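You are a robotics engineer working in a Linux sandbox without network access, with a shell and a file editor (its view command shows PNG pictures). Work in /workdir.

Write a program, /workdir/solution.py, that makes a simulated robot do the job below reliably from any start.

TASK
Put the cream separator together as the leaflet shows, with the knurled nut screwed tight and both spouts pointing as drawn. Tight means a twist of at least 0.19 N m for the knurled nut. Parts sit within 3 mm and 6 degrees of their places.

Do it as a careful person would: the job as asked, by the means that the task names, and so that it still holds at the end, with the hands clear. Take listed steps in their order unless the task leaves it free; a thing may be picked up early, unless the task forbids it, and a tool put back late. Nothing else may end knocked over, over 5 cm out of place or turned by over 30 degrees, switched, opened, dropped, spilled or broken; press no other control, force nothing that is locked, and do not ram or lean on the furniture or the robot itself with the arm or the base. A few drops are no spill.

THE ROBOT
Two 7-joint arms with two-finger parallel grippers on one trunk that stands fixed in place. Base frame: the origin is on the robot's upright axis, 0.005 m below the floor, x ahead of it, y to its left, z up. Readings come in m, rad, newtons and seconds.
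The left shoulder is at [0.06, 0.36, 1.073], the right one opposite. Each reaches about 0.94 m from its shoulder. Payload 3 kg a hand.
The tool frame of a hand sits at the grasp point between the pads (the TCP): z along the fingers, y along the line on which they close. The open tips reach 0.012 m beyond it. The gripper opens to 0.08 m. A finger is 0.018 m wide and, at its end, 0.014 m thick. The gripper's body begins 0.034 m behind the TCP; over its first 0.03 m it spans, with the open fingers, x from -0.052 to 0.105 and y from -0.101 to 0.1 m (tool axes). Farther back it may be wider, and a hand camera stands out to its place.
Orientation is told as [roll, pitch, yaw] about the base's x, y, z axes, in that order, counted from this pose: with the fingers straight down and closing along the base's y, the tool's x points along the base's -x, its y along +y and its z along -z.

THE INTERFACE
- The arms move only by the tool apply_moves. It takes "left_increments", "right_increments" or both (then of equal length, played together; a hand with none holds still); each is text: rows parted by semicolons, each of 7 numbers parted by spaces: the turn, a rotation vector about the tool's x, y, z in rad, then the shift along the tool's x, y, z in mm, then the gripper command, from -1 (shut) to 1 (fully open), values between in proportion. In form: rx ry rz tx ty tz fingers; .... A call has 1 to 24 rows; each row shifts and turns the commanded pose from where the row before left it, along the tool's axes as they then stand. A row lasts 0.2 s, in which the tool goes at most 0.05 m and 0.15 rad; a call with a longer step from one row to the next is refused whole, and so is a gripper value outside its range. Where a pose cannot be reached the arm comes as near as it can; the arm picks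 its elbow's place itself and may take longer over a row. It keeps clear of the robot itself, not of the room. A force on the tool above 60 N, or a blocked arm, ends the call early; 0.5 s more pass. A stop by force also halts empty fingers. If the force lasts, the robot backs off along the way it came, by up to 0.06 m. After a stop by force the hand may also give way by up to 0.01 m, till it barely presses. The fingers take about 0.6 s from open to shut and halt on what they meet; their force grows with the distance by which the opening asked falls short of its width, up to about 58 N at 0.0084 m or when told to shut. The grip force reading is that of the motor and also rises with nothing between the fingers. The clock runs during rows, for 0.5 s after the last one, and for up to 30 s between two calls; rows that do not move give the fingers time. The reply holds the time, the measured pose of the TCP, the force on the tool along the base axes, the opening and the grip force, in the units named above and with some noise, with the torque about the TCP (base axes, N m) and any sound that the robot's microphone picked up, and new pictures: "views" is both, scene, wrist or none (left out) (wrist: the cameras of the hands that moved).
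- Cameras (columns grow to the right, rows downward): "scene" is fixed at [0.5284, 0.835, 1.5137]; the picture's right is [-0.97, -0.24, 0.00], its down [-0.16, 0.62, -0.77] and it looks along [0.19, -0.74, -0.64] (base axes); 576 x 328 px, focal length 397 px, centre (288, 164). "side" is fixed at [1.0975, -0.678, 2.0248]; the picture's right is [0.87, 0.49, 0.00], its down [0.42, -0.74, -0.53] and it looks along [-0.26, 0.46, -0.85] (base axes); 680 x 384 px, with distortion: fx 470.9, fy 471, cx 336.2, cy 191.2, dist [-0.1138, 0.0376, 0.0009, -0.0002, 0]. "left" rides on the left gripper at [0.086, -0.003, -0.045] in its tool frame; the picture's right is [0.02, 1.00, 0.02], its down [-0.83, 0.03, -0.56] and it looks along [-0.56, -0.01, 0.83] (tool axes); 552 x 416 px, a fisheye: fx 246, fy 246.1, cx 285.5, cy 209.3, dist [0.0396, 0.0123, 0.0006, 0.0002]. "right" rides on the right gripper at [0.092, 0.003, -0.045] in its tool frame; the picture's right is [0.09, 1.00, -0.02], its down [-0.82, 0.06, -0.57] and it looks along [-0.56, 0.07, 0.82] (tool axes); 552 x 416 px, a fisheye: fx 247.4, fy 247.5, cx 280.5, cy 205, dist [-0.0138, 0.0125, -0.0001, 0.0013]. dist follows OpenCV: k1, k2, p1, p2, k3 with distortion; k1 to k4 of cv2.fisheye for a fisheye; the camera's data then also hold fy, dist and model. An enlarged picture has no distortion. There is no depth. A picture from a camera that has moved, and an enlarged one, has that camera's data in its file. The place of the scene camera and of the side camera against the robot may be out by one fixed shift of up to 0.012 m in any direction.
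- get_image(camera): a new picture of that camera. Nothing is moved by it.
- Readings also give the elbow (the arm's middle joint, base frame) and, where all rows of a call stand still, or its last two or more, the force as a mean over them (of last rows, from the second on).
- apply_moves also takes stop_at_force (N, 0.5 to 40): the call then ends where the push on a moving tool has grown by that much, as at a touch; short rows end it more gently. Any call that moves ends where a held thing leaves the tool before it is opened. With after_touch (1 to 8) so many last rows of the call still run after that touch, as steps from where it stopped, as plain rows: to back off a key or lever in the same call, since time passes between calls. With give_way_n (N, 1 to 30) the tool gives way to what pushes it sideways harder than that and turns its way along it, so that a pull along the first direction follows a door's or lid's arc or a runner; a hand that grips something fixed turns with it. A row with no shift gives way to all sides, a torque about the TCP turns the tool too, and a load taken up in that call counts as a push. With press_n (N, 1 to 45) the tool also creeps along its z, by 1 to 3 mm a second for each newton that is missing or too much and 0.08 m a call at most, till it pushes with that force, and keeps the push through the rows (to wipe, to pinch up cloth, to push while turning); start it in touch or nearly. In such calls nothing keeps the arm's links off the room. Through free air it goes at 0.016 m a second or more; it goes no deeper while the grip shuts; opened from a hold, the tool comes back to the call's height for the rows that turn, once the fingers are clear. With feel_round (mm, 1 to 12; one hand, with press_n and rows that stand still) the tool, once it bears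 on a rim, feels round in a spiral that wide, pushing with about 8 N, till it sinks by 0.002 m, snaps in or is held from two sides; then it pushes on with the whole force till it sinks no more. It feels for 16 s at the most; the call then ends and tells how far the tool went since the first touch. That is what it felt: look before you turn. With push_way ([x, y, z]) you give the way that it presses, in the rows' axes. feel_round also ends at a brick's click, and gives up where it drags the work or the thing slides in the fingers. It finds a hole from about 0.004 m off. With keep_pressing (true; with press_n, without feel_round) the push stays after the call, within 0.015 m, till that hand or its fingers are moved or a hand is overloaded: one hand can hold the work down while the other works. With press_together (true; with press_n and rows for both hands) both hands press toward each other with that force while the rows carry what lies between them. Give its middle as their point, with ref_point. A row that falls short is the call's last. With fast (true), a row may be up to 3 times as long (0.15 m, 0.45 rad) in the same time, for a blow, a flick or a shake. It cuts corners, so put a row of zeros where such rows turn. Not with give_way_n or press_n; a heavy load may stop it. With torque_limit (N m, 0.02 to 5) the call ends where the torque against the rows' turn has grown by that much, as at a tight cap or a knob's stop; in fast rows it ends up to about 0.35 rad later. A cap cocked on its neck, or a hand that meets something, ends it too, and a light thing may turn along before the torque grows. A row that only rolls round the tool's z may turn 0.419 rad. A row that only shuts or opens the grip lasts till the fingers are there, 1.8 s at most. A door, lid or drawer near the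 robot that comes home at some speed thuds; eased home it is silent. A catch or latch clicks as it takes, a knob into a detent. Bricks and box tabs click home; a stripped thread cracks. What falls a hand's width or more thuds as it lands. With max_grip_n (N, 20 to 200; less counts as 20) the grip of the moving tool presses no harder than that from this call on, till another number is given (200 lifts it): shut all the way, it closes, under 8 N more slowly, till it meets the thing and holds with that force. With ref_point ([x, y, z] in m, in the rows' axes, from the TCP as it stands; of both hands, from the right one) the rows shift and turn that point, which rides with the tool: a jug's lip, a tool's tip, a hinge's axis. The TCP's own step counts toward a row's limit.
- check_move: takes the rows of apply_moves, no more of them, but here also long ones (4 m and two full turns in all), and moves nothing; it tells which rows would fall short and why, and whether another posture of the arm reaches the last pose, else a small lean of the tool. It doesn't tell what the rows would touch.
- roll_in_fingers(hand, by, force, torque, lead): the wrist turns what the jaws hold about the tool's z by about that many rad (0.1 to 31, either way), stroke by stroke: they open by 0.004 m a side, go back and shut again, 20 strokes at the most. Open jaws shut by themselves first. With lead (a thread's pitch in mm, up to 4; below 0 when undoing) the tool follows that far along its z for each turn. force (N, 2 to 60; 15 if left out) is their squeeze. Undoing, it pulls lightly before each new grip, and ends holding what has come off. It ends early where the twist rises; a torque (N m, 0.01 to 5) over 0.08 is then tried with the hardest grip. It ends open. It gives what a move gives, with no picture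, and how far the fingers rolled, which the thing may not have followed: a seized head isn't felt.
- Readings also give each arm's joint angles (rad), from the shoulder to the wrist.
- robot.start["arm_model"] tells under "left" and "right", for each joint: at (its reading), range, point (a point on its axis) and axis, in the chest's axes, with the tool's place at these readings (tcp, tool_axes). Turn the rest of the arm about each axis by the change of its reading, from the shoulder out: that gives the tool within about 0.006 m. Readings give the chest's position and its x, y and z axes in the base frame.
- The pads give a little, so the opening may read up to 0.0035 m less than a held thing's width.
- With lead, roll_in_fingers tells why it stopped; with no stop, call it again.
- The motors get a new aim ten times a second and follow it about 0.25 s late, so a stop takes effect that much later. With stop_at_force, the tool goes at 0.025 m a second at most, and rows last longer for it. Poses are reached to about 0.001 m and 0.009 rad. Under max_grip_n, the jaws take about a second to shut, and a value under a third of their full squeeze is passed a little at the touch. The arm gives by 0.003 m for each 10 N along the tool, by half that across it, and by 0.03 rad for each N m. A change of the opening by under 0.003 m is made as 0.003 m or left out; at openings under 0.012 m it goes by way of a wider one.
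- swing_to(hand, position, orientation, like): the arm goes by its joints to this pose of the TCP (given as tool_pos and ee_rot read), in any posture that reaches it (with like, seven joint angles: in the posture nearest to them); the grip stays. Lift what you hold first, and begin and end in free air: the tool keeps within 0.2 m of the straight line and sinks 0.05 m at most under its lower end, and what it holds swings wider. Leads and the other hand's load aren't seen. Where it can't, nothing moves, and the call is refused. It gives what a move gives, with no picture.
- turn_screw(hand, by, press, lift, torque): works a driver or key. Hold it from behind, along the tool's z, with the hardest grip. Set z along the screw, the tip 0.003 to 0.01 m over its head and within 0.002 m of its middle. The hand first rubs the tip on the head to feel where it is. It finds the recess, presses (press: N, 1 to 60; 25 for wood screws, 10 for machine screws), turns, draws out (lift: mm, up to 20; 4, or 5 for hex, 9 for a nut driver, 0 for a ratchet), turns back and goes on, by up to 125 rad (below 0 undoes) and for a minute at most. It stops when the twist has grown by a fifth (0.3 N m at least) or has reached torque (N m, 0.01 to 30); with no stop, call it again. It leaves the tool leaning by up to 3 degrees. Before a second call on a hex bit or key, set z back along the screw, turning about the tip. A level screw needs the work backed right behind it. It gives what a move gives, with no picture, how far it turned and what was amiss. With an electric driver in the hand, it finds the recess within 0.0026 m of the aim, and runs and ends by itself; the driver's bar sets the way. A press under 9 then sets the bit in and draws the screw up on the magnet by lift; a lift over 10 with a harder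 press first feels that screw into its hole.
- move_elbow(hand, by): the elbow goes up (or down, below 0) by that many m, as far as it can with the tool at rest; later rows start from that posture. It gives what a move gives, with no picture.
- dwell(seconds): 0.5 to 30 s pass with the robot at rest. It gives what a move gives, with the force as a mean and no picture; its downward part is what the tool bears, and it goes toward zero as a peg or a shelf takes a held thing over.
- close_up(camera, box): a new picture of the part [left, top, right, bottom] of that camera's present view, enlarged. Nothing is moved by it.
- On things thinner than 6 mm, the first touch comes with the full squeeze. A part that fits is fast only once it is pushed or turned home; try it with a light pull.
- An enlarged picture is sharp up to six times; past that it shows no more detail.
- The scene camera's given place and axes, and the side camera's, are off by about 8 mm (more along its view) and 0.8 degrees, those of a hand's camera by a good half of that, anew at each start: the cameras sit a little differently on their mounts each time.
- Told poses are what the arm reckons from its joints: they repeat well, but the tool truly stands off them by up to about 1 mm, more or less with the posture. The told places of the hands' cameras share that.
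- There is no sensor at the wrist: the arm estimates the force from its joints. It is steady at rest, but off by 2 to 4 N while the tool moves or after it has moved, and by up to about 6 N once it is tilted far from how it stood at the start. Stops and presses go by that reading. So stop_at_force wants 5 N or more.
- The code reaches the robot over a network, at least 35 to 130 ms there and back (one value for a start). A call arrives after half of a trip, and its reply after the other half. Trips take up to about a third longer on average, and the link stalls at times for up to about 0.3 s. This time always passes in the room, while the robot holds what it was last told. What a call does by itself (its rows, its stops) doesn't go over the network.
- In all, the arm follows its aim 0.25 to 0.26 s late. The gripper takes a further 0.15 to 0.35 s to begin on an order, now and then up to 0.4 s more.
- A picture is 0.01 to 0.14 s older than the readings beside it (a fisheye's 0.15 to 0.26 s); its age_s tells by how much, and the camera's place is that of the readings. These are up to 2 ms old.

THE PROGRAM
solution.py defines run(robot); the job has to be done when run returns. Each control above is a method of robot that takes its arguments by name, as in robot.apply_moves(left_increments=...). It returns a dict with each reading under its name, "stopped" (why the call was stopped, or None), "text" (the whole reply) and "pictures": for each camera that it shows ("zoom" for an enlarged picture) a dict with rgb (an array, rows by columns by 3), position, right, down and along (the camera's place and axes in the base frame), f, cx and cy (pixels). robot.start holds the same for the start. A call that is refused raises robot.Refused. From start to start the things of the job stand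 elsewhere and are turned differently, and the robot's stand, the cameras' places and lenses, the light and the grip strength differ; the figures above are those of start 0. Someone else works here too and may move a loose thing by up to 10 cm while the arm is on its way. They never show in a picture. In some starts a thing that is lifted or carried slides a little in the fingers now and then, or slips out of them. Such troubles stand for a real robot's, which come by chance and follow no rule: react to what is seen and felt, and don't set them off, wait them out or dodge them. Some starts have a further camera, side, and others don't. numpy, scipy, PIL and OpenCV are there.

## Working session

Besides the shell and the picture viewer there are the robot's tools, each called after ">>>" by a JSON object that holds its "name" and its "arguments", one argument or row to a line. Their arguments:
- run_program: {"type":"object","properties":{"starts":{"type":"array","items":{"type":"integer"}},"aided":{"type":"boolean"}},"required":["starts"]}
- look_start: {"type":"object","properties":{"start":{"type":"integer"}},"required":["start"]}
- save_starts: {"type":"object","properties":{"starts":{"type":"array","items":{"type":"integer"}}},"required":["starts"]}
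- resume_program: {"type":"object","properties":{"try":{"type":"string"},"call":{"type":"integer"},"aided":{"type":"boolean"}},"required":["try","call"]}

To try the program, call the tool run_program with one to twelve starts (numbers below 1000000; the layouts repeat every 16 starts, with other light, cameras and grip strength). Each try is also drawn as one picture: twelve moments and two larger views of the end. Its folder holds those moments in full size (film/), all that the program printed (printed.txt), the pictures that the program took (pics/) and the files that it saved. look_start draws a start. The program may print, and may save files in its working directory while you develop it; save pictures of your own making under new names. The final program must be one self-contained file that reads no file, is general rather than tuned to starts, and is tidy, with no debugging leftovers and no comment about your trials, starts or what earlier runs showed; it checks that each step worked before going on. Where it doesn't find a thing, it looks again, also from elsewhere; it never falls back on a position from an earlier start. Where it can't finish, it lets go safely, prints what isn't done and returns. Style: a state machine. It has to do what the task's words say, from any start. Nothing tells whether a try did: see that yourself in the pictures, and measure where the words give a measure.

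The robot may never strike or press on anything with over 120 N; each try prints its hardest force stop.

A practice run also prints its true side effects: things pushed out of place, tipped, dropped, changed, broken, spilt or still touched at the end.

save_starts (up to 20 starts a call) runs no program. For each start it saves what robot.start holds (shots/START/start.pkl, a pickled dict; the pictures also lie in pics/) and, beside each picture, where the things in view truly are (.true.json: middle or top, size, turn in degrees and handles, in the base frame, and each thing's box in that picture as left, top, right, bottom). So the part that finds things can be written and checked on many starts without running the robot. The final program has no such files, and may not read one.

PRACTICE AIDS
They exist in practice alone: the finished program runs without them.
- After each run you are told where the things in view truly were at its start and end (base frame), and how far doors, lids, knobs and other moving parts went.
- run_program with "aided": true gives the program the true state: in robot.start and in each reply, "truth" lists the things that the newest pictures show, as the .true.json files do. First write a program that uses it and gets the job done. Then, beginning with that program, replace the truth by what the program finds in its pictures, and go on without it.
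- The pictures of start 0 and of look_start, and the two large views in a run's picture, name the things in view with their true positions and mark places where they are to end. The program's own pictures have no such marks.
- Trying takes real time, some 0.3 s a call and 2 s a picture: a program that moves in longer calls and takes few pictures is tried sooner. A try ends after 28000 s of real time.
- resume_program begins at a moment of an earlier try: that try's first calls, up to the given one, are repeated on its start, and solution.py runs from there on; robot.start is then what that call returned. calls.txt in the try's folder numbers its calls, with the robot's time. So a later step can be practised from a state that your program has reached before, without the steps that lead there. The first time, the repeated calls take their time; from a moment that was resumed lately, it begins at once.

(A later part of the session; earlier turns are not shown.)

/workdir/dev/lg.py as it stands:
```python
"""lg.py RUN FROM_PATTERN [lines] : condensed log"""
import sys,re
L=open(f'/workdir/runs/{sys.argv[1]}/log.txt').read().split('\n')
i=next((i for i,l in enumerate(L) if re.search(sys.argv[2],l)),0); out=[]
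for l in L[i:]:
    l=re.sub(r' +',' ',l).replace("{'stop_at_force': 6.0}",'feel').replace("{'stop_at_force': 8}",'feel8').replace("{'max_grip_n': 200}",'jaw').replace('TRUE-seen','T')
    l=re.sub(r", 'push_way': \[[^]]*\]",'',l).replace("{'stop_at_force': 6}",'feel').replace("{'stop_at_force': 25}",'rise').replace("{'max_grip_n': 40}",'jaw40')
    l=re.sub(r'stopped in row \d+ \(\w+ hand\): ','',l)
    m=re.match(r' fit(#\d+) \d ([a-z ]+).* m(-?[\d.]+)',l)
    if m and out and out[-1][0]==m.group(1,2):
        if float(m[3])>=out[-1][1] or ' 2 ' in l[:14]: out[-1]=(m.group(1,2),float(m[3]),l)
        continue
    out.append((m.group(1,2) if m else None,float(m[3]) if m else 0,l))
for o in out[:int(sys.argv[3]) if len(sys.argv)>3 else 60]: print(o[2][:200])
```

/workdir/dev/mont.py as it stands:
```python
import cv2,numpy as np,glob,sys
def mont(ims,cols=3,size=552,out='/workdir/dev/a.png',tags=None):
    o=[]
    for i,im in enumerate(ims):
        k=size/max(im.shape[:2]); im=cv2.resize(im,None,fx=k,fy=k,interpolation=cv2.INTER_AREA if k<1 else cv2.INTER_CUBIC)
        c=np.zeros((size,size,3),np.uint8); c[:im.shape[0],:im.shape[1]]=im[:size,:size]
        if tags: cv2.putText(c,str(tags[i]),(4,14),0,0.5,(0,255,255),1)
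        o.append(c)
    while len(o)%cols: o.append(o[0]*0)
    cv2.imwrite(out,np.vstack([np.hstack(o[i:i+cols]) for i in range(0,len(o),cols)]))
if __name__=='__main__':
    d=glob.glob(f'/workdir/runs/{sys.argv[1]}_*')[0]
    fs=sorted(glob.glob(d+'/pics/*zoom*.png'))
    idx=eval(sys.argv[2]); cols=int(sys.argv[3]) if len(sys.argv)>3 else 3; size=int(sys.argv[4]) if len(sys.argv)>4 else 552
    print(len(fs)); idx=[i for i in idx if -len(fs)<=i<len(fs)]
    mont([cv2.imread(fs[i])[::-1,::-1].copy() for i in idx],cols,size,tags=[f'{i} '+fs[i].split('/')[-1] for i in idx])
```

>>> {"name": "run_program", "arguments": {
  "starts": [30,31,34,38,39,40,41,42],
  "aided": true
}}

```text
start 30: the program ran to its end; ended at 980 s after 521 calls; force stops 0; side effects: none; picture: runs/052_start30/film.png
truly, at the start (base frame, m): bowl bottom middle [0.584, -0.136, 0.772], turned -142.0 degrees; rubber ring middle [0.621, -0.382, 0.755]; cone disc middle [0.563, -0.295, 0.762], turned -126.0 degrees; cone disc middle [0.551, -0.369, 0.762], turned 32.0 degrees; cone disc middle [0.54, -0.444, 0.762], turned -80.0 degrees; cone disc middle [0.528, -0.518, 0.762], turned 141.0 degrees; top disc middle [0.635, -0.306, 0.769], turned 31.0 degrees; bowl hood middle [0.8, -0.329, 0.76], turned -111.0 degrees; milk spout middle [0.645, 0.164, 0.761], turned -100.0 degrees; cream spout middle [0.806, -0.485, 0.753], turned 110.0 degrees; float chamber middle [0.808, 0.004, 0.758], turned -70.0 degrees; float middle [0.603, 0.002, 0.75], turned -121.0 degrees; milk tank middle [0.837, 0.159, 0.774], turned -124.0 degrees; tap plug middle [0.599, -0.529, 0.786], turned -161.0 degrees; knurled nut middle [0.62, -0.448, 0.751], turned -67.0 degrees; drying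 board middle [0.581, -0.412, 0.753], turned -99.0 degrees
truly, at the end (base frame, m): bowl bottom middle [0.703, -0.159, 0.844], turned -171.0 degrees; rubber ring middle [0.704, -0.161, 0.817]; cone disc middle [0.704, -0.16, 0.826], turned -134.0 degrees; cone disc middle [0.704, -0.16, 0.83], turned 46.0 degrees; cone disc middle [0.704, -0.159, 0.835], turned -54.0 degrees; cone disc middle [0.704, -0.159, 0.839], turned 156.0 degrees; top disc middle [0.704, -0.16, 0.85], turned 36.0 degrees; bowl hood middle [0.704, -0.159, 0.844], turned -106.0 degrees; milk spout middle [0.694, -0.128, 0.827], turned 107.0 degrees; cream spout middle [0.682, -0.186, 0.865], turned -132.0 degrees; float chamber middle [0.704, -0.161, 0.9], turned -80.0 degrees; float middle [0.705, -0.161, 0.906], turned -124.0 degrees; milk tank middle [0.703, -0.161, 0.957], turned -150.0 degrees; tap plug middle [0.703, -0.161, 0.963], turned -101.0 degrees; knurled nut middle [0.703, -0.159, 0.876], turned 87.0 degrees
done 15, real 1105 s

start 31: the program ran to its end; ended at 821 s after 445 calls; force stops 0; side effects: none; picture: runs/052_start31/film.png
truly, at the start (base frame, m): bowl bottom middle [0.834, -0.003, 0.784], turned -87.0 degrees; rubber ring middle [0.683, -0.204, 0.767]; cone disc middle [0.601, -0.135, 0.774], turned -98.0 degrees; cone disc middle [0.61, -0.211, 0.774], turned -60.0 degrees; cone disc middle [0.62, -0.288, 0.774], turned 31.0 degrees; cone disc middle [0.63, -0.365, 0.774], turned 73.0 degrees; top disc middle [0.674, -0.125, 0.781], turned -129.0 degrees; bowl hood middle [0.576, 0.04, 0.772], turned -101.0 degrees; milk spout middle [0.849, -0.265, 0.773], turned 68.0 degrees; cream spout middle [0.573, 0.367, 0.765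], turned -95.0 degrees; float chamber middle [0.754, 0.222, 0.77], turned -68.0 degrees; float middle [0.608, 0.214, 0.762], turned -79.0 degrees; milk tank middle [0.746, 0.396, 0.786], turned -94.0 degrees; tap plug middle [0.719, -0.334, 0.799], turned -175.0 degrees; knurled nut middle [0.686, -0.268, 0.763], turned -35.0 degrees; drying board middle [0.652, -0.245, 0.765], turned -83.0 degrees
truly, at the end (base frame, m): bowl bottom middle [0.707, 0.054, 0.859], turned -93.0 degrees; rubber ring middle [0.706, 0.053, 0.83]; cone disc middle [0.708, 0.054, 0.839], turned -102.0 degrees; cone disc middle [0.708, 0.054, 0.844], turned -42.0 degrees; cone disc middle [0.708, 0.054, 0.848], turned 48.0 degrees; cone disc middle [0.708, 0.054, 0.853], turned 108.0 degrees; top disc middle [0.708, 0.054, 0.864], turned -132.0 degrees; bowl hood middle [0.708, 0.054, 0.858], turned -120.0 degrees; milk spout middle [0.688, 0.083, 0.841], turned 125.0 degrees; cream spout middle [0.695, 0.023, 0.88], turned -114.0 degrees; float chamber middle [0.709, 0.055, 0.916], turned -78.0 degrees; float middle [0.709, 0.055, 0.921], turned -86.0 degrees; milk tank middle [0.709, 0.055, 0.974], turned -121.0 degrees; tap plug middle [0.71, 0.055, 0.98], turned -84.0 degrees; knurled nut middle [0.707, 0.054, 0.891], turned 111.0 degrees
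done 15, real 1225 s

start 34: the program ran to its end; ended at 1077 s after 561 calls; force stops 0; side effects: none; picture: runs/052_start34/film.png
truly, at the start (base frame, m): bowl bottom middle [0.832, -0.001, 0.786], turned -68.0 degrees; rubber ring middle [0.701, -0.127, 0.768]; cone disc middle [0.603, -0.076, 0.775], turned -106.0 degrees; cone disc middle [0.628, -0.153, 0.775], turned -73.0 degrees; cone disc middle [0.652, -0.229, 0.775], turned 9.0 degrees; cone disc middle [0.676, -0.306, 0.775], turned 77.0 degrees; top disc middle [0.677, -0.052, 0.782], turned 56.0 degrees; bowl hood middle [0.575, 0.141, 0.773], turned -101.0 degrees; milk spout middle [0.726, 0.514, 0.774], turned -84.0 degrees; cream spout middle [0.896, -0.234, 0.765], turned 132.0 degrees; float chamber middle [0.799, 0.225, 0.771], turned -120.0 degrees; float middle [0.663, 0.212, 0.762], turned -92.0 degrees; milk tank middle [0.573, 0.398, 0.788], turned -77.0 degrees; tap plug middle [0.746, -0.26, 0.801], turned 52.0 degrees; knurled nut middle [0.719, -0.214, 0.763], turned -35.0 degrees; drying board middle [0.677, -0.179, 0.766], turned -72.0 degrees
truly, at the end (base frame, m): bowl bottom middle [0.713, 0.099, 0.863], turned -90.0 degrees; rubber ring middle [0.712, 0.101, 0.833]; cone disc middle [0.713, 0.099, 0.843], turned -98.0 degrees; cone disc middle [0.713, 0.099, 0.848], turned -98.0 degrees; cone disc middle [0.713, 0.1, 0.852], turned 22.0 degrees; cone disc middle [0.713, 0.1, 0.857], turned 82.0 degrees; top disc middle [0.712, 0.1, 0.869], turned 43.0 degrees; bowl hood middle [0.713, 0.099, 0.862], turned -129.0 degrees; milk spout middle [0.69, 0.128, 0.845], turned 130.0 degrees; cream spout middle [0.707, 0.065, 0.885], turned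 -101.0 degrees; float chamber middle [0.714, 0.101, 0.923], turned -114.0 degrees; float middle [0.713, 0.102, 0.928], turned -81.0 degrees; milk tank middle [0.713, 0.101, 0.983], turned -83.0 degrees; tap plug middle [0.714, 0.102, 0.989], turned 99.0 degrees; knurled nut middle [0.713, 0.099, 0.897], turned 102.0 degrees
done 15, real 1347 s

start 38: the program ran to its end; ended at 865 s after 454 calls; force stops 0; side effects: none; picture: runs/052_start38/film.png
truly, at the start (base frame, m): bowl bottom middle [0.847, -0.061, 0.783], turned -55.0 degrees; rubber ring middle [0.696, -0.184, 0.768]; cone disc middle [0.616, -0.129, 0.774], turned 1.0 degrees; cone disc middle [0.63, -0.197, 0.774], turned 7.0 degrees; cone disc middle [0.644, -0.265, 0.774], turned -62.0 degrees; cone disc middle [0.658, -0.333, 0.774], turned -27.0 degrees; top disc middle [0.682, -0.116, 0.78], turned -93.0 degrees; bowl hood middle [0.608, -0.019, 0.772], turned -109.0 degrees; milk spout middle [0.617, 0.287, 0.773], turned -104.0 degrees; cream spout middle [0.918, -0.231, 0.765], turned 73.0 degrees; float chamber middle [0.795, 0.184, 0.77], turned -70.0 degrees; float middle [0.6, 0.068, 0.763], turned -88.0 degrees; milk tank middle [0.778, 0.333, 0.785], turned -99.0 degrees; tap plug middle [0.723, -0.32, 0.796], turned -174.0 degrees; knurled nut middle [0.716, -0.255, 0.764], turned -43.0 degrees; drying board middle [0.67, -0.225, 0.766], turned -78.0 degrees
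truly, at the end (base frame, m): bowl bottom middle [0.745, -0.004, 0.85], turned -91.0 degrees; cone disc middle [0.745, -0.003, 0.832], turned -17.0 degrees; cone disc middle [0.745, -0.003, 0.836], turned 13.0 degrees; cone disc middle [0.745, -0.003, 0.84], turned -47.0 degrees; cone disc middle [0.745, -0.003, 0.844], turned -17.0 degrees; top disc middle [0.745, -0.003, 0.854], turned -107.0 degrees; bowl hood middle [0.745, -0.003, 0.85], turned -116.0 degrees; milk spout middle [0.729, 0.023, 0.834], turned 122.0 degrees; cream spout middle [0.73, -0.033, 0.869], turned -118.0 degrees; float chamber middle [0.746, -0.005, 0.901], turned -83.0 degrees; float middle [0.747, -0.005, 0.906], turned -86.0 degrees; milk tank middle [0.747, -0.006, 0.953], turned -126.0 degrees; tap plug middle [0.747, -0.005, 0.959], turned -87.0 degrees
done 15, real 1089 s

start 39: the program ran to its end; ended at 866 s after 477 calls; force stops 0; side effects: none; picture: runs/052_start39/film.png
truly, at the start (base frame, m): bowl bottom middle [0.856, -0.279, 0.773], turned -91.0 degrees; rubber ring middle [0.641, -0.308, 0.757]; cone disc middle [0.606, -0.215, 0.763], turned 157.0 degrees; cone disc middle [0.576, -0.282, 0.763], turned -141.0 degrees; cone disc middle [0.546, -0.35, 0.763], turned -33.0 degrees; cone disc middle [0.516, -0.417, 0.763], turned -132.0 degrees; top disc middle [0.671, -0.244, 0.77], turned -66.0 degrees; bowl hood middle [0.606, -0.052, 0.762], turned -117.0 degrees; milk spout middle [0.783, -0.438, 0.762], turned 112.0 degrees; cream spout middle [0.873, 0.263, 0.755], turned 84.0 degrees; float chamber middle [0.865, 0.061, 0.76], turned -121.0 degrees; float middle [0.669, -0.008, 0.752], turned -122.0 degrees; milk tank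 middle [0.699, 0.189, 0.775], turned -105.0 degrees; tap plug middle [0.57, -0.43, 0.787], turned -61.0 degrees; knurled nut middle [0.621, -0.386, 0.753], turned 113.0 degrees; drying board middle [0.593, -0.331, 0.755], turned -114.0 degrees
truly, at the end (base frame, m): bowl bottom middle [0.734, -0.12, 0.844], turned -53.0 degrees; rubber ring middle [0.734, -0.119, 0.818]; cone disc middle [0.735, -0.119, 0.826], turned 155.0 degrees; cone disc middle [0.735, -0.119, 0.83], turned -115.0 degrees; cone disc middle [0.735, -0.119, 0.835], turned 5.0 degrees; cone disc middle [0.735, -0.119, 0.839], turned -115.0 degrees; top disc middle [0.735, -0.119, 0.849], turned -55.0 degrees; bowl hood middle [0.735, -0.12, 0.844], turned -134.0 degrees; milk spout middle [0.727, -0.086, 0.827], turned 104.0 degrees; cream spout middle [0.713, -0.143, 0.865], turned -132.0 degrees; float chamber middle [0.736, -0.118, 0.899], turned -151.0 degrees; float middle [0.735, -0.118, 0.904], turned 74.0 degrees; milk tank middle [0.737, -0.117, 0.954], turned -132.0 degrees; tap plug middle [0.738, -0.117, 0.96], turned -104.0 degrees; knurled nut middle [0.734, -0.12, 0.875], turned -53.0 degrees
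done 15, real 1169 s

start 40: the program ran to its end; ended at 939 s after 497 calls; force stops 0; side effects: none; picture: runs/052_start40/film.png
truly, at the start (base frame, m): bowl bottom middle [0.854, -0.154, 0.78], turned -122.0 degrees; rubber ring middle [0.672, -0.262, 0.762]; cone disc middle [0.594, -0.181, 0.769], turned 142.0 degrees; cone disc middle [0.594, -0.262, 0.769], turned 125.0 degrees; cone disc middle [0.594, -0.343, 0.769], turned 20.0 degrees; cone disc middle [0.594, -0.424, 0.769], turned -177.0 degrees; top disc middle [0.672, -0.181, 0.776], turned -101.0 degrees; bowl hood middle [0.598, 0.092, 0.767], turned -71.0 degrees; milk spout middle [0.621, 0.315, 0.768], turned -88.0 degrees; cream spout middle [0.89, -0.295, 0.759], turned 79.0 degrees; float chamber middle [0.87, 0.158, 0.764], turned -102.0 degrees; float middle [0.719, 0.136, 0.756], turned -98.0 degrees; milk tank middle [0.847, 0.415, 0.782], turned -69.0 degrees; tap plug middle [0.675, -0.397, 0.795], turned 34.0 degrees; knurled nut middle [0.649, -0.326, 0.757], turned 171.0 degrees; drying board middle [0.633, -0.302, 0.76], turned -90.0 degrees
truly, at the end (base frame, m): bowl bottom middle [0.725, -0.003, 0.857], turned -101.0 degrees; rubber ring middle [0.724, -0.002, 0.828]; cone disc middle [0.725, -0.002, 0.837], turned 150.0 degrees; cone disc middle [0.725, -0.002, 0.842], turned 120.0 degrees; cone disc middle [0.725, -0.003, 0.847], turned 38.0 degrees; cone disc middle [0.725, -0.003, 0.853], turned -164.0 degrees; top disc middle [0.725, -0.003, 0.864], turned -104.0 degrees; bowl hood middle [0.726, -0.003, 0.857], turned -103.0 degrees; milk spout middle [0.708, 0.029, 0.839], turned 119.0 degrees; cream spout middle [0.706, -0.034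, 0.88], turned -124.0 degrees; float chamber middle [0.726, -0.004, 0.918], turned -118.0 degrees; float middle [0.726, -0.004, 0.923], turned -118.0 degrees; milk tank middle [0.725, -0.004, 0.978], turned -97.0 degrees; tap plug middle [0.726, -0.004, 0.985], turned 89.0 degrees; knurled nut middle [0.725, -0.003, 0.891], turned -124.0 degrees
carry: the right arm was stopped on its way
approach: the milk tank is no longer where it was
done 15, real 1173 s

start 41: the program ran to its end; ended at 795 s after 429 calls; force stops 0; side effects: none; picture: runs/052_start41/film.png
truly, at the start (base frame, m): bowl bottom middle [0.849, -0.037, 0.774], turned -94.0 degrees; rubber ring middle [0.688, -0.113, 0.758]; cone disc middle [0.613, -0.049, 0.764], turned -71.0 degrees; cone disc middle [0.62, -0.123, 0.764], turned 57.0 degrees; cone disc middle [0.626, -0.196, 0.764], turned 58.0 degrees; cone disc middle [0.633, -0.27, 0.764], turned 153.0 degrees; top disc middle [0.684, -0.043, 0.77], turned -72.0 degrees; bowl hood middle [0.621, 0.169, 0.762], turned -90.0 degrees; milk spout middle [0.834, -0.167, 0.763], turned 152.0 degrees; cream spout middle [0.578, 0.435, 0.755], turned -94.0 degrees; float chamber middle [0.839, 0.166, 0.76], turned -107.0 degrees; float middle [0.643, 0.307, 0.752], turned -88.0 degrees; milk tank middle [0.765, 0.454, 0.776], turned -83.0 degrees; tap plug middle [0.701, -0.283, 0.788], turned 149.0 degrees; knurled nut middle [0.703, -0.174, 0.753], turned 42.0 degrees; drying board middle [0.658, -0.156, 0.756], turned -85.0 degrees
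truly, at the end (base frame, m): bowl bottom middle [0.715, 0.096, 0.845], turned -90.0 degrees; rubber ring middle [0.715, 0.095, 0.818]; cone disc middle [0.715, 0.096, 0.826], turned -71.0 degrees; cone disc middle [0.715, 0.096, 0.831], turned 79.0 degrees; cone disc middle [0.715, 0.096, 0.835], turned 79.0 degrees; cone disc middle [0.715, 0.096, 0.839], turned 169.0 degrees; top disc middle [0.715, 0.096, 0.85], turned -71.0 degrees; bowl hood middle [0.715, 0.096, 0.845], turned -104.0 degrees; milk spout middle [0.694, 0.123, 0.828], turned 128.0 degrees; cream spout middle [0.703, 0.065, 0.865], turned -112.0 degrees; float chamber middle [0.715, 0.097, 0.9], turned -112.0 degrees; float middle [0.715, 0.096, 0.905], turned -108.0 degrees; milk tank middle [0.714, 0.097, 0.955], turned -103.0 degrees; tap plug middle [0.714, 0.097, 0.961], turned 97.0 degrees; knurled nut middle [0.715, 0.096, 0.875], turned 168.0 degrees
done 15, real 1174 s

start 42: the program ran to its end; ended at 1030 s after 521 calls; force stops 0; side effects: none; picture: runs/052_start42/film.png
truly, at the start (base frame, m): bowl bottom middle [0.914, -0.177, 0.773], turned -136.0 degrees; rubber ring middle [0.701, -0.376, 0.756]; cone disc middle [0.618, -0.307, 0.763], turned -9.0 degrees; cone disc middle [0.626, -0.386, 0.763], turned 75.0 degrees; cone disc middle [0.634, -0.466, 0.763], turned 6.0 degrees; cone disc middle [0.641, -0.545, 0.763], turned 176.0 degrees; top disc middle [0.694, -0.299, 0.77], turned -160.0 degrees; bowl hood middle [0.636, -0.084, 0.761], turned -53.0 degrees; milk spout middle [0.834, -0.348, 0.762], turned -62.0 degrees; cream spout middle [0.665, 0.21, 0.753], turned 50.0 degrees; float chamber middle [0.857, 0.061, 0.758], turned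 -98.0 degrees; float middle [0.648, 0.007, 0.75], turned -95.0 degrees; milk tank middle [0.839, 0.226, 0.776], turned -80.0 degrees; tap plug middle [0.71, -0.559, 0.788], turned -43.0 degrees; knurled nut middle [0.692, -0.468, 0.751], turned -115.0 degrees; drying board middle [0.668, -0.422, 0.754], turned -84.0 degrees
truly, at the end (base frame, m): bowl bottom middle [0.755, -0.124, 0.85], turned -97.0 degrees; rubber ring middle [0.754, -0.125, 0.821]; cone disc middle [0.755, -0.124, 0.83], turned 2.0 degrees; cone disc middle [0.755, -0.124, 0.835], turned 122.0 degrees; cone disc middle [0.755, -0.124, 0.839], turned 32.0 degrees; cone disc middle [0.755, -0.124, 0.844], turned -148.0 degrees; top disc middle [0.755, -0.124, 0.856], turned -148.0 degrees; bowl hood middle [0.755, -0.123, 0.849], turned -71.0 degrees; milk spout middle [0.739, -0.091, 0.832], turned 118.0 degrees; cream spout middle [0.738, -0.154, 0.872], turned -120.0 degrees; float chamber middle [0.757, -0.122, 0.91], turned -105.0 degrees; float middle [0.757, -0.122, 0.915], turned -110.0 degrees; milk tank middle [0.756, -0.121, 0.969], turned -103.0 degrees; tap plug middle [0.757, -0.121, 0.976], turned -89.0 degrees; knurled nut middle [0.755, -0.124, 0.883], turned 36.0 degrees
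carry: the left arm was stopped on its way
done 15, real 1305 s
```

```bash
cd /workdir/dev; grep " cal " ../runs/052_start39/log.txt | cut -c1-150; python3 lg.py 052_start39 "line_up milk spout" 200 | grep -vE "choose|grip|approach|take|feel8|rise|carry" | cut -c1-170 | head -80
```

```text
    cal [ 0.6  0.9 -6.7] [ 0.2  0.9 -0.7] [ 734.6 -118.   737.5] s 0.9835 err 0.50 [76 74 74 72 71 72 71 73]
    cal [ 0.8  0.9 -6.7] [ 0.2  0.2 -1.1] [ 734.6 -118.   737.5] s 0.9835 err 0.51 [76 74 74 72 71 72 71 73 75 70]
    cal [ 0.2 -4.7 -4. ] [ 1.4 -9.2 -2.7] [ 734.6 -119.4  736.9] s 0.9838 err 0.46 [73 71 70 66 68 67 71 70]
    cal [-0.1 -5.  -3.7] [ 1.1 -7.9 -2.2] [ 734.6 -119.5  736.5] s 0.9840 err 0.51 [73 71 70 66 68 67 71 70 72 73]
@298 t569 r818 line_up milk spout right
 fit#299 1 milk spout [ 733.4 -117.2 905.8] h107.2 t1.2 m0.67 T [-0.2 -1.3 0. ] yaw 105.0 tilt 1 z [0.904, 0.958]
 fit#299 1 base [ 734.9 -118. 737.5] h0.0 t0.0 m0.69 
 in hand: shift [-2.1 0.6 -1.7] turn [-1.2 -0.1 -0.1]
@299 t569 r821 lower milk spout right
 #305 feel [772.8 -82.7 854.6] F [-2.4, -2.1, 4.3] Tz 0.1 o 0.0067 50.0 
@305 t582 r835 let_go milk spout right
 #306 jaw [772.1 -83.5 852.9] F [-2.5, -1.1, 0.0] Tz 0.17 o 0.0126 0.0 
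@307 t586 r837 check milk spout right
 fit#309 1 milk spout [ 735.6 -119. 802.6] h104.4 t0.2 m0.76 T [-0.5 -1.2 -1.2] yaw 104.0 tilt 0 z [0.802, 0.853]
 fit#312 1 cream spout [870.4 229.4 737.3] h84.3 t0.0 m0.82 T [-0.8 0.5 0. ] yaw 84.0 tilt 0 z [0.737, 0.772]
 fit#314 2 cream spout [870.1 229.1 736.5] h84.4 t0.0 m0.79 T [-0.6 0.8 0.7] yaw 84.0 tilt 0 z [0.737, 0.772]
 #319 jaw [839.1 271.8 769.2] F [0.3, 0.2, -0.3] Tz 0.06 o 0.0078 50.3 
@321 t615 r863 line_up cream spout left
 fit#322 1 cream spout [ 735.4 -119.2 907.8] h136.8 t1.8 m0.70 T [-0.6 0.5 0.2] yaw 137.0 tilt 2 z [0.904, 0.945]
 fit#322 1 milk spout [ 734.8 -120. 802.4] h105.9 t0.0 m0.45 T [ 0.2 -0.2 -1. ] yaw 104.0 tilt 0 z [0.802, 0.853]
 in hand: shift [ 0.3 1.1 -2.4] turn [-1.9 0.3 -0.4]
@322 t615 r866 lower cream spout left
 #328 feel [ 682.4 -118.1 879.6] F [1.2, -0.1, 0.4] Tz 0.06 o 0.0078 50.3 touch
@328 t625 r876 let_go cream spout left
 #329 jaw [ 682.4 -118.1 879.6] F [1.2, 0.0, 0.8] Tz 0.07 o 0.0126 0.0 
@330 t629 r879 check cream spout left
 fit#332 1 cream spout [ 735. -118.3 847.1] h136.9 t0.3 m0.83 T [-0.6 -0.3 0.3] yaw 137.0 tilt 0 z [0.847, 0.883]
 fit#334 2 cream spout [ 734.8 -119. 846.6] h136.8 t0.0 m0.77 T [-0.5 0.3 0.7] yaw 137.0 tilt 0 z [0.847, 0.883]
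 fit#336 3 cream spout [ 734.8 -118.9 846.7] h136.8 t0.1 m0.77 T [-0.5 0.2 0.7] yaw 137.0 tilt 0 z [0.847, 0.883]
 fit#340 1 cream spout [ 734.8 -117.9 848. ] h136.9 t0.0 m0.82 T [-0.5 -0.8 -0.7] yaw 137.0 tilt 0 z [0.847, 0.883]
 fit#342 2 cream spout [ 734.8 -117.8 847.8] h136.9 t0.0 m0.79 T [-0.5 -0.8 -0.5] yaw 137.0 tilt 0 z [0.847, 0.883]
 #346 jaw [ 780.6 -146.2 880.5] F [0.5, 1.0, -1.3] Tz 0.02 o 0.0059 50.0 
@348 t671 r917 line_up cream spout right
 fit#349 1 cream spout [ 734.9 -119.1 907.9] h-133.7 t1.9 m0.71 T [-0.5 -2. -0.6] yaw -133.0 tilt 2 z [0.905, 0.947]
 fit#349 1 milk spout [ 733.9 -117.4 802.4] h106.6 t0.0 m0.58 T [-0.9 -0.9 -1. ] yaw 104.0 tilt 0 z [0.802, 0.853]
 in hand: shift [-0.2 0.6 -2.5] turn [-2. -0.1 0.5]
@349 t671 r919 lower cream spout right
 #355 feel [760.8 -72.5 880.4] F [-1.6, -0.1, 3.3] Tz 0.19 o 0.0059 50.3 
@355 t680 r927 let_go cream spout right
 #356 jaw [760.7 -72.3 880.3] F [-2.1, -1.0, -1.3] Tz 0.15 o 0.0129 0.1 
@357 t685 r930 check cream spout right
 fit#359 1 cream spout [ 735. -117.1 847.9] h-132.4 t0.3 m0.84 T [-0.6 -1.1 -0.4] yaw -132.0 tilt 0 z [0.847, 0.883]
 fit#363 1 float chamber [865.2 61.3 737. ] h0.0 t0.0 m0.82 T [-0.2 -0.3 0.4] yaw -121.0 tilt 0 z [0.737, 0.782]
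 fit#365 2 float chamber [865.2 60.8 736.5] h0.0 t0.0 m0.72 T [-0.2 0.2 0.8] yaw -121.0 tilt 0 z [0.737, 0.782]
 #369 jaw [813.6 62.6 790. ] F [1.3, 0.9, 0.5] Tz -0.08 o 0.0026 49.6 
@371 t712 r950 line_up float chamber left
 fit#372 1 float chamber [ 733.9 -119.9 907.7] h-28.0 t0.5 m0.81 T [ 0.3 -0. -0.3] yaw -151.0 tilt 0 z [0.908, 0.953]
 fit#372 1 cream spout [ 734.2 -118.4 847.7] h-133.3 t0.0 m0.81 T [ 0. 0.1 -0.4] yaw -132.0 tilt 0 z [0.847, 0.883]
 in hand: shift [-1.6 -0.1 -0.2] turn [-0.2 0.4 -0.4]
@372 t712 r952 lower float chamber left
 #378 feel [691.9 -91.6 929.4] F [0.2, 1.1, -0.1] Tz 0.18 o 0.0026 50.0 touch
@378 t720 r961 let_go float chamber left
 #379 jaw [691.9 -91.6 929.5] F [0.3, 1.2, -0.3] Tz 0.19 o 0.0092 0.1 
@380 t724 r964 check float chamber left
 fit#382 1 float chamber [ 734.8 -117.9 876.4] h-28.7 t0.2 m0.85 T [-0.7 -0.1 -0. ] yaw -151.0 tilt 0 z [0.877, 0.922]
 fit#387 1 float [ 841.5 -299.5 737.4] h-171.7 t0.0 m0.69 T [-1.5 -1.5 -0.1] yaw 66.0 tilt 0 z [0.737, 0.766]
 fit#389 2 float [ 841.3 -299.8 737.5] h-171.7 t0.0 m0.55 T [-1.3 -1.2 -0.3] yaw 66.0 tilt 0 z [0.737, 0.766]
 #394 jaw40 [ 840.6 -299.6 767. ] F [-2.0, -1.7, -0.9] Tz 0.16 o 0.0126 35.5 
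@396 t755 r986 line_up float right
 fit#397 1 float [ 735.5 -117.5 947.6] h-163.5 t0.2 m0.54 T [-0.5 -1.6 -0.4] yaw 74.0 tilt 0 z [0.947, 0.977]
 fit#398 1 float chamber [ 734.1 -116.6 876.2] h-28.3 t0.0 m0.50 T [-0.1 -1.4 0.2] yaw -151.0 tilt 0 z [0.877, 0.922]
 in hand: shift [ 0.5 -0.1 -0.5] turn [-0. 0. 0.]
@398 t755 r990 lower float right
 #403 feel [ 734.1 -116.8 919.6] F [-1.7, 1.2, 3.8] Tz 0.14 o 0.0126 36.3 
@403 t764 r997 let_go float right
 #404 jaw [ 734.1 -116.8 919.6] F [-1.4, 1.4, -1.5] Tz 0.05 o 0.0255 0.1 
@405 t768 r1001 check float right
 fit#407 1 float [ 734.5 -116.7 889.9] h-157.9 t0.2 m0.66 T [-0.4 -1.3 -0.6] yaw 74.0 tilt 0 z [0.89, 0.919]
 fit#409 1 milk tank [698.6 190.8 738.2] h0.0 t0.0 m0.75 T [ 0.4 -1.8 -1.6] yaw -105.0 tilt 0 z [0.737, 0.814]
 fit#411 2 milk tank [698.9 190.9 737.5] h0.0 t0.0 m0.66 T [ 0.1 -1.9 -0.9] yaw -105.0 tilt 0 z [0.737, 0.814]
 #415 jaw [675.4 112.1 804.6] F [0.5, 0.0, -0.4] Tz -0.02 o 0.0033 49.6 
@417 t790 r1021 line_up milk tank right
 fit#418 1 milk tank [ 732.5 -116.8 996.3] h-27.9 t1.2 m0.68 T [-0.2 -1.6 -1.6] yaw -132.0 tilt 1 z [0.993, 1.074]
 fit#418 1 float chamber [ 735.3 -116.2 876.2] h-28.3 t0.0 m0.68 T [-0.3 -1.8 0.2] yaw -151.0 tilt 0 z [0.877, 0.922]
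 in hand: shift [ 1.4 -0.8 -0.5] turn [ 0.6 0. -0.3]
@418 t790 r1024 lower milk tank right
 #420 feel [ 678.5 -174.9 983.4] F [-0.1, -0.2, -3.7] Tz 0.11 o 0.0033 50.2 touch
@420 t795 r1030 let_go milk tank right
 #421 jaw [ 678.6 -174.8 983.6] F [-1.9, 1.1, -0.9] Tz 0.06 o 0.0067 0.1 
@422 t799 r1033 check milk tank right
 fit#424 1 milk tank [ 735.7 -115.4 918. ] h-26.1 t0.3 m0.75 T [ 0.1 -1.4 -2.4] yaw -132.0 tilt 0 z [0.916, 0.993]
 fit#427 1 tap plug [ 571.7 -428.3 747.3] h119.7 t0.0 m0.68 T [-0.7 -0.7 -0.6] yaw -61.0 tilt 0 z [0.747, 0.827]
 fit#429 2 tap plug [ 571.8 -428.3 747.3] h119.6 t0.0 m0.60 T [-0.8 -0.7 -0.7] yaw -61.0 tilt 0 z [0.747, 0.827]
 #433 jaw [ 571.9 -428.2 822.9] F [-1.2, -1.0, 0.1] Tz 0.16 o 0.0111 49.5 
```

```bash
cd /workdir/dev; for r in 40 42; do n=$(grep -n "PRINT carry" ../runs/052_start$r/log.txt | head -1 | cut -d: -f1); sed -n "$((n-5)),$((n+16))p" ../runs/052_start$r/log.txt | tr -s ' ' | cut -c1-200; echo; done; grep -c "tuck_ring" ../runs/052*/log.txt; grep -A3 "take rubber" ../runs/052*/log.txt | grep -E "max_grip" | tr -s ' ' | cut -c1-160
```

```text
 #112 {'stop_at_force': 8} [ 661.1 -235.4 772.7] F [-2.8, -0.9, 5.8] Tz -0.1 o 0.0165 0.5 
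 #113 {'max_grip_n': 200} [ 661.3 -235.1 772.6] F [0.0, -0.4, 5.8] Tz -0.21 o 0.0017 3.0 
 #114 {'stop_at_force': 25} [ 660.9 -235.1 800.8] F [-1.6, -1.7, -0.3] Tz -0.15 o 0.0017 3.1 
@114 t203 r197 carry rubber ring right
 #115 {} [ 671.7 -168.9 891.8] F [-1.7, -0.4, 0.1] Tz 0.2 o 0.0017 2.6 stopped in row 6 (right hand): the held thing left the tool; the commanded pose is now the measured one
PRINT carry: the right arm was stopped on its way
@115 t205 r201 recover rubber ring right
 #116 {'stop_at_force': 25} [ 671.1 -169.4 972.9] F [-0.6, -0.2, -3.0] Tz 0.04 o 0.0017 2.7 
@116 t209 r207 carry rubber ring right
@117 t211 r211 lay_ring rubber ring right
 #119 {'stop_at_force': 6.0} [703.5 24.4 853.2] F [-1.4, 0.3, 0.2] Tz 0.05 o 0.0017 2.5 
 #121 {'max_grip_n': 200} [703.7 25. 853.4] F [-1.5, -0.8, -2.0] Tz 0.19 o 0.0073 0.0 
@122 t220 r224 check rubber ring right
 fit#124 1 rubber ring [725.1 -1.5 824.2] h15.0 t3.1 m0.70 TRUE-seen [-2.1 -0.4 1.9] yaw None tilt None z 0.829
 fit#126 1 rubber ring [724.7 -3.1 824.7] h15.1 t3.3 m0.69 TRUE-seen [-1.9 1.1 1.4] yaw None tilt None z 0.829
 fit#126 2 rubber ring [724.5 -3. 824.8] h15.1 t2.7 m0.53 TRUE-seen [-1.6 1. 1.2] yaw None tilt None z 0.829
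 fit#126 2 rubber ring [724.7 -2.1 826.4] h13.6 t0.6 m0.35 TRUE-seen [-1.7 0. -0.4] yaw None tilt None z 0.829
 fit#126 2 rubber ring [724.9 -1.6 824.4] h14.1 t3.2 m0.53 TRUE-seen [-2. -0.3 1.6] yaw None tilt None z 0.829
 fit#128 1 rubber ring [724.8 -1.3 825. ] h23.1 t2.0 m0.64 TRUE-seen [-1.8 -0.8 1. ] yaw None tilt None z 0.829
 fit#128 3 rubber ring [724.3 -1.2 825.5] h23.0 t1.9 m0.43 TRUE-seen [-1.4 -0.8 0.5] yaw None tilt None z 0.829
 fit#128 3 rubber ring [724.9 -2. 826.3] h13.6 t0.5 m0.33 TRUE-seen [-1.9 -0. -0.2] yaw None tilt None z 0.829
 fit#128 3 rubber ring [724.8 -1.6 824.6] h13.0 t3.1 m0.50 TRUE-seen [-1.9 -0.3 1.5] yaw None tilt None z 0.829

 #384 {'stop_at_force': 8} [803.5 77. 790.3] F [-0.7, -0.1, 0.1] Tz 0.09 o 0.0211 0.0 
 #385 {'max_grip_n': 200} [803.5 77.1 790.5] F [-0.5, 0.2, 0.7] Tz 0.07 o 0.0022 37.6 
 #386 {'stop_at_force': 25} [803.1 77.9 819.7] F [-1.8, 0.8, -1.6] Tz -0.22 o 0.0022 38.6 
@386 t800 r1007 carry float chamber left
 #387 {} [797.6 66.6 921.5] F [-0.6, 0.1, 0.1] Tz -0.02 o 0.0 27.9 stopped in row 3 (left hand): the held thing left the tool; the commanded pose is now the measured one
PRINT carry: the left arm was stopped on its way
@387 t802 r1008 recover float chamber left
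 #389 {'stop_at_force': 25} [ 796.6 66.3 1002.3] F [-1.6, -0.2, -0.2] Tz -0.24 o 0.0211 0.2 
@389 t807 r1010 look_for float chamber left
 locate#395 1 first 0.74 float chamber [870.8 52.6 734.3] h-4.2 t0.2 m0.77 TRUE-seen [ 0.2 -0.5 -0.7] yaw -93.0 tilt 0 z [0.734, 0.783]
 float chamber [870.7 52.5 734.3] h-4.2 t0.0 m0.77 TRUE-seen [ 0.3 -0.5 -0.8] yaw -93.0 tilt 0 z [0.734, 0.783]
@395 t819 r1021 choose float chamber left
 grip float chamber left yaw 66 lean 0.10 reach 0.006 room 0.014
@395 t819 r1023 approach float chamber left
 fit#397 1 float chamber [870.5 52.2 734.8] h-4.2 t0.0 m0.77 TRUE-seen [ 0.5 -0.2 -1.2] yaw -93.0 tilt 0 z [0.734, 0.783]
 fit#399 1 float chamber [870.6 52.1 734.4] h-4.2 t0.0 m0.75 TRUE-seen [ 0.4 -0.1 -0.8] yaw -93.0 tilt 0 z [0.734, 0.783]
 fit#399 2 float chamber [870.6 52.2 734.5] h-4.2 t0.0 m0.74 TRUE-seen [ 0.4 -0.2 -0.9] yaw -93.0 tilt 0 z [0.734, 0.783]
 fit#399 2 float chamber [870.8 52.2 734.1] h-4.2 t0.0 m0.69 TRUE-seen [ 0.2 -0.2 -0.6] yaw -93.0 tilt 0 z [0.734, 0.783]
@399 t829 r1030 take float chamber left
 #402 {'stop_at_force': 8} [819.7 75.1 789.4] F [-1.4, 0.4, -0.5] Tz 0.03 o 0.0208 0.1 
 #403 {'max_grip_n': 200} [819.4 75.2 789.8] F [-2.1, 0.3, 0.5] Tz 0.01 o 0.0042 38.7 
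 #404 {'stop_at_force': 25} [819.7 75.2 819.5] F [-1.1, -0.7, -0.5] Tz -0.1 o 0.0038 38.3 

../runs/052_start30/log.txt:3
../runs/052_start31/log.txt:0
../runs/052_start34/log.txt:0
../runs/052_start38/log.txt:0
../runs/052_start39/log.txt:0
../runs/052_start40/log.txt:0
../runs/052_start41/log.txt:0
../runs/052_start42/log.txt:0
../runs/052_start30/log.txt- #117 {'max_grip_n': 200} [ 637. -404.1 766.6] F [-3.0, 0.5, 4.5] Tz 0.12 o 0.0016 3.5 
../runs/052_start31/log.txt- #105 {'max_grip_n': 200} [ 669.3 -179.5 778.1] F [-0.2, 0.4, 4.2] Tz -0.13 o 0.0018 3.8 
../runs/052_start34/log.txt- #127 {'max_grip_n': 200} [ 702.8 -155.9 778.8] F [0.1, 0.9, 3.0] Tz -0.03 o 0.0016 4.2 
../runs/052_start38/log.txt- #119 {'max_grip_n': 200} [ 677.9 -167.6 778.9] F [1.3, -1.1, 3.4] Tz -0.07 o 0.0018 7.3 
../runs/052_start39/log.txt- #115 {'max_grip_n': 200} [ 650.9 -332.1 768.4] F [-1.6, -2.2, 2.5] Tz 0.05 o 0.0022 4.4 
../runs/052_start40/log.txt- #113 {'max_grip_n': 200} [ 661.3 -235.1 772.6] F [0.0, -0.4, 5.8] Tz -0.21 o 0.0017 3.0 
../runs/052_start41/log.txt- #94 {'max_grip_n': 200} [ 681.1 -137.7 768.4] F [0.0, -1.4, 4.6] Tz -0.08 o 0.0023 4.5 
../runs/052_start42/log.txt- #141 {'max_grip_n': 200} [ 703.6 -404.7 764.5] F [-0.9, -0.2, 1.1] Tz 0.02 o 0.0016 3.7 
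```

```bash
cd /workdir/dev; python3 lg.py 052_start30 "take rubber" 50 | cut -c1-170
```

```text
@113 t214 r207 take rubber ring right
 #116 feel8 [ 636.6 -403.8 766.2] F [-3.6, 1.1, 3.9] Tz 0.13 o 0.0163 0.6 
 #117 jaw [ 637. -404.1 766.6] F [-3.0, 0.5, 4.5] Tz 0.12 o 0.0016 3.5 
 #118 rise [ 636.8 -404.2 795.1] F [-1.7, 1.1, -0.3] Tz 0.07 o 0.0014 3.3 
@118 t222 r219 carry rubber ring right
@119 t225 r226 lay_ring rubber ring right
 #122 feel [ 730.3 -178.3 841.7] F [-1.2, -0.3, 1.0] Tz -0.02 o 0.0014 2.8 
 #128 jaw [ 730.2 -179.4 840.8] F [-0.2, 0.1, 0.0] Tz 0.13 o 0.0067 0.0 
@129 t239 r250 check rubber ring right
 fit#131 1 rubber ring [ 706.1 -157.8 811.7] h20.4 t3.0 m0.78 T [-1.1 -2.1 3.5] yaw None tilt None z 0.818
 fit#133 2 rubber ring [ 706.1 -157.9 811.7] h20.4 t3.6 m0.50 T [-1.1 -2. 3.5] yaw None tilt None z 0.818
 fit#135 1 rubber ring [ 704.9 -159.7 814.9] h18.7 t3.6 m0.67 T [ 0.1 -0.2 0.3] yaw None tilt None z 0.818
@135 t249 r259 tuck_ring rubber ring right
 #137 feel [ 736.1 -128.1 838.4] F [-1.0, 0.7, 1.4] Tz 0.06 o 0.0 29.6 
 #142 feel [ 730.2 -133.3 838.8] F [0.0, 1.0, 0.6] Tz 0.12 o 0.0 29.8 
@143 t265 r266 check rubber ring right
 fit#145 1 rubber ring [ 706.5 -158.7 812.6] h19.9 t3.5 m0.75 T [-1.4 -1.2 2.6] yaw None tilt None z 0.818
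 fit#147 2 rubber ring [ 705.9 -159.5 813.5] h19.9 t5.0 m0.59 T [-0.9 -0.4 1.7] yaw None tilt None z 0.818
 fit#149 1 rubber ring [ 704.4 -159.9 815.8] h20.9 t3.3 m0.66 T [ 0.6 0. -0.6] yaw None tilt None z 0.818
@149 t274 r275 tuck_ring rubber ring right
 #151 feel [ 735.9 -129.1 838.8] F [-0.2, 0.8, 0.1] Tz 0.1 o 0.0 26.5 
 #155 feel [ 730.7 -133.9 838.3] F [-0.8, 1.3, -0.1] Tz -0.04 o 0.0 26.5 
@156 t290 r282 check rubber ring right
 fit#158 1 rubber ring [ 705.8 -159. 812.9] h17.3 t3.4 m0.73 T [-0.8 -0.9 2.3] yaw None tilt None z 0.818
 fit#160 2 rubber ring [ 705.5 -159.5 813.4] h17.3 t4.3 m0.64 T [-0.6 -0.4 1.8] yaw None tilt None z 0.818
 fit#162 1 rubber ring [ 704.2 -159.8 816.2] h20.1 t3.2 m0.64 T [ 0.7 -0.1 -1. ] yaw None tilt None z 0.818
@162 t299 r291 tuck_ring rubber ring right
 #164 feel [ 733.4 -126.8 838.8] F [-1.6, -0.1, 0.6] Tz 0.2 o 0.0 26.2 
 #170 feel [ 728.8 -131. 838.7] F [-0.9, 1.1, -0.1] Tz 0.04 o 0.0 26.1 
@171 t317 r300 check rubber ring right
 fit#173 1 rubber ring [ 706.2 -158.1 811.9] h20.7 t2.6 m0.78 T [-1.2 -1.8 3.3] yaw None tilt None z 0.818
 fit#175 2 rubber ring [ 706.2 -158.2 812. ] h20.7 t3.1 m0.43 T [-1.2 -1.7 3.2] yaw None tilt None z 0.818
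 fit#177 1 rubber ring [ 703.3 -160.3 816.8] h25.4 t4.6 m0.70 T [ 1.6 0.5 -1.6] yaw None tilt None z 0.818
@177 t326 r310 choose cone disc right
 grip cone disc right yaw 126 lean 0.00 reach 0.283 room 0.014
@177 t326 r310 approach cone disc right
 fit#179 1 cone disc [ 563.2 -294.9 754.7] h0.0 t0.0 m0.83 T [-0.2 -0.1 -0.7] yaw -125.0 tilt 0 z [0.754, 0.77]
 fit#181 2 cone disc [ 563. -294.7 754.2] h0.0 t0.0 m0.76 T [-0. -0.3 -0.2] yaw -125.0 tilt 0 z [0.754, 0.77]
@181 t334 r316 take cone disc right
 #183 feel8 [ 562.8 -295.2 763.8] F [-2.2, 1.0, 0.8] Tz 0.16 o 0.0638 0.0 
 #184 jaw40 [ 562.9 -295.3 763.9] F [-2.1, 1.0, 1.1] Tz 0.15 o 0.0459 37.9 
 #185 rise [ 563.3 -294.8 793.6] F [-1.5, 1.0, -0.7] Tz 0.09 o 0.0459 38.3 
@185 t341 r322 carry cone disc right
@186 t344 r325 line_up cone disc right
 fit#187 1 cone disc [ 702.8 -159.8 907.4] h4.4 t0.2 m0.76 T [ 0.2 -0.3 -0.4] yaw -122.0 tilt 0 z [0.907, 0.923]
 fit#188 1 bowl bottom [ 703.2 -159.5 807.4] h-21.3 t0.0 m0.70 T [-0.2 0.5 -0.5] yaw -162.0 tilt 0 z [0.807, 0.881]
 in hand: shift [ 0. -0. 0.3] turn [ 0.1 0.1 -0.7]
@188 t344 r328 lower cone disc right
 #194 feel [ 702.5 -159.1 851.5] F [-1.4, 1.1, 1.4] Tz 0.14 o 0.0459 38.2 
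@194 t354 r336 let_go cone disc right
```

```bash
cd /workdir/dev; python3 show.py 052_start30 "[131,133,135]" 3 520 raw; cp a.png b.png; python3 show.py 052_start30 "[131,133,135]" 3 520; python3 -c "
import cv2,numpy as np
cv2.imwrite('a.png',np.vstack([cv2.imread('b.png'),cv2.imread('a.png')]))"
```

```text
(no output)
```

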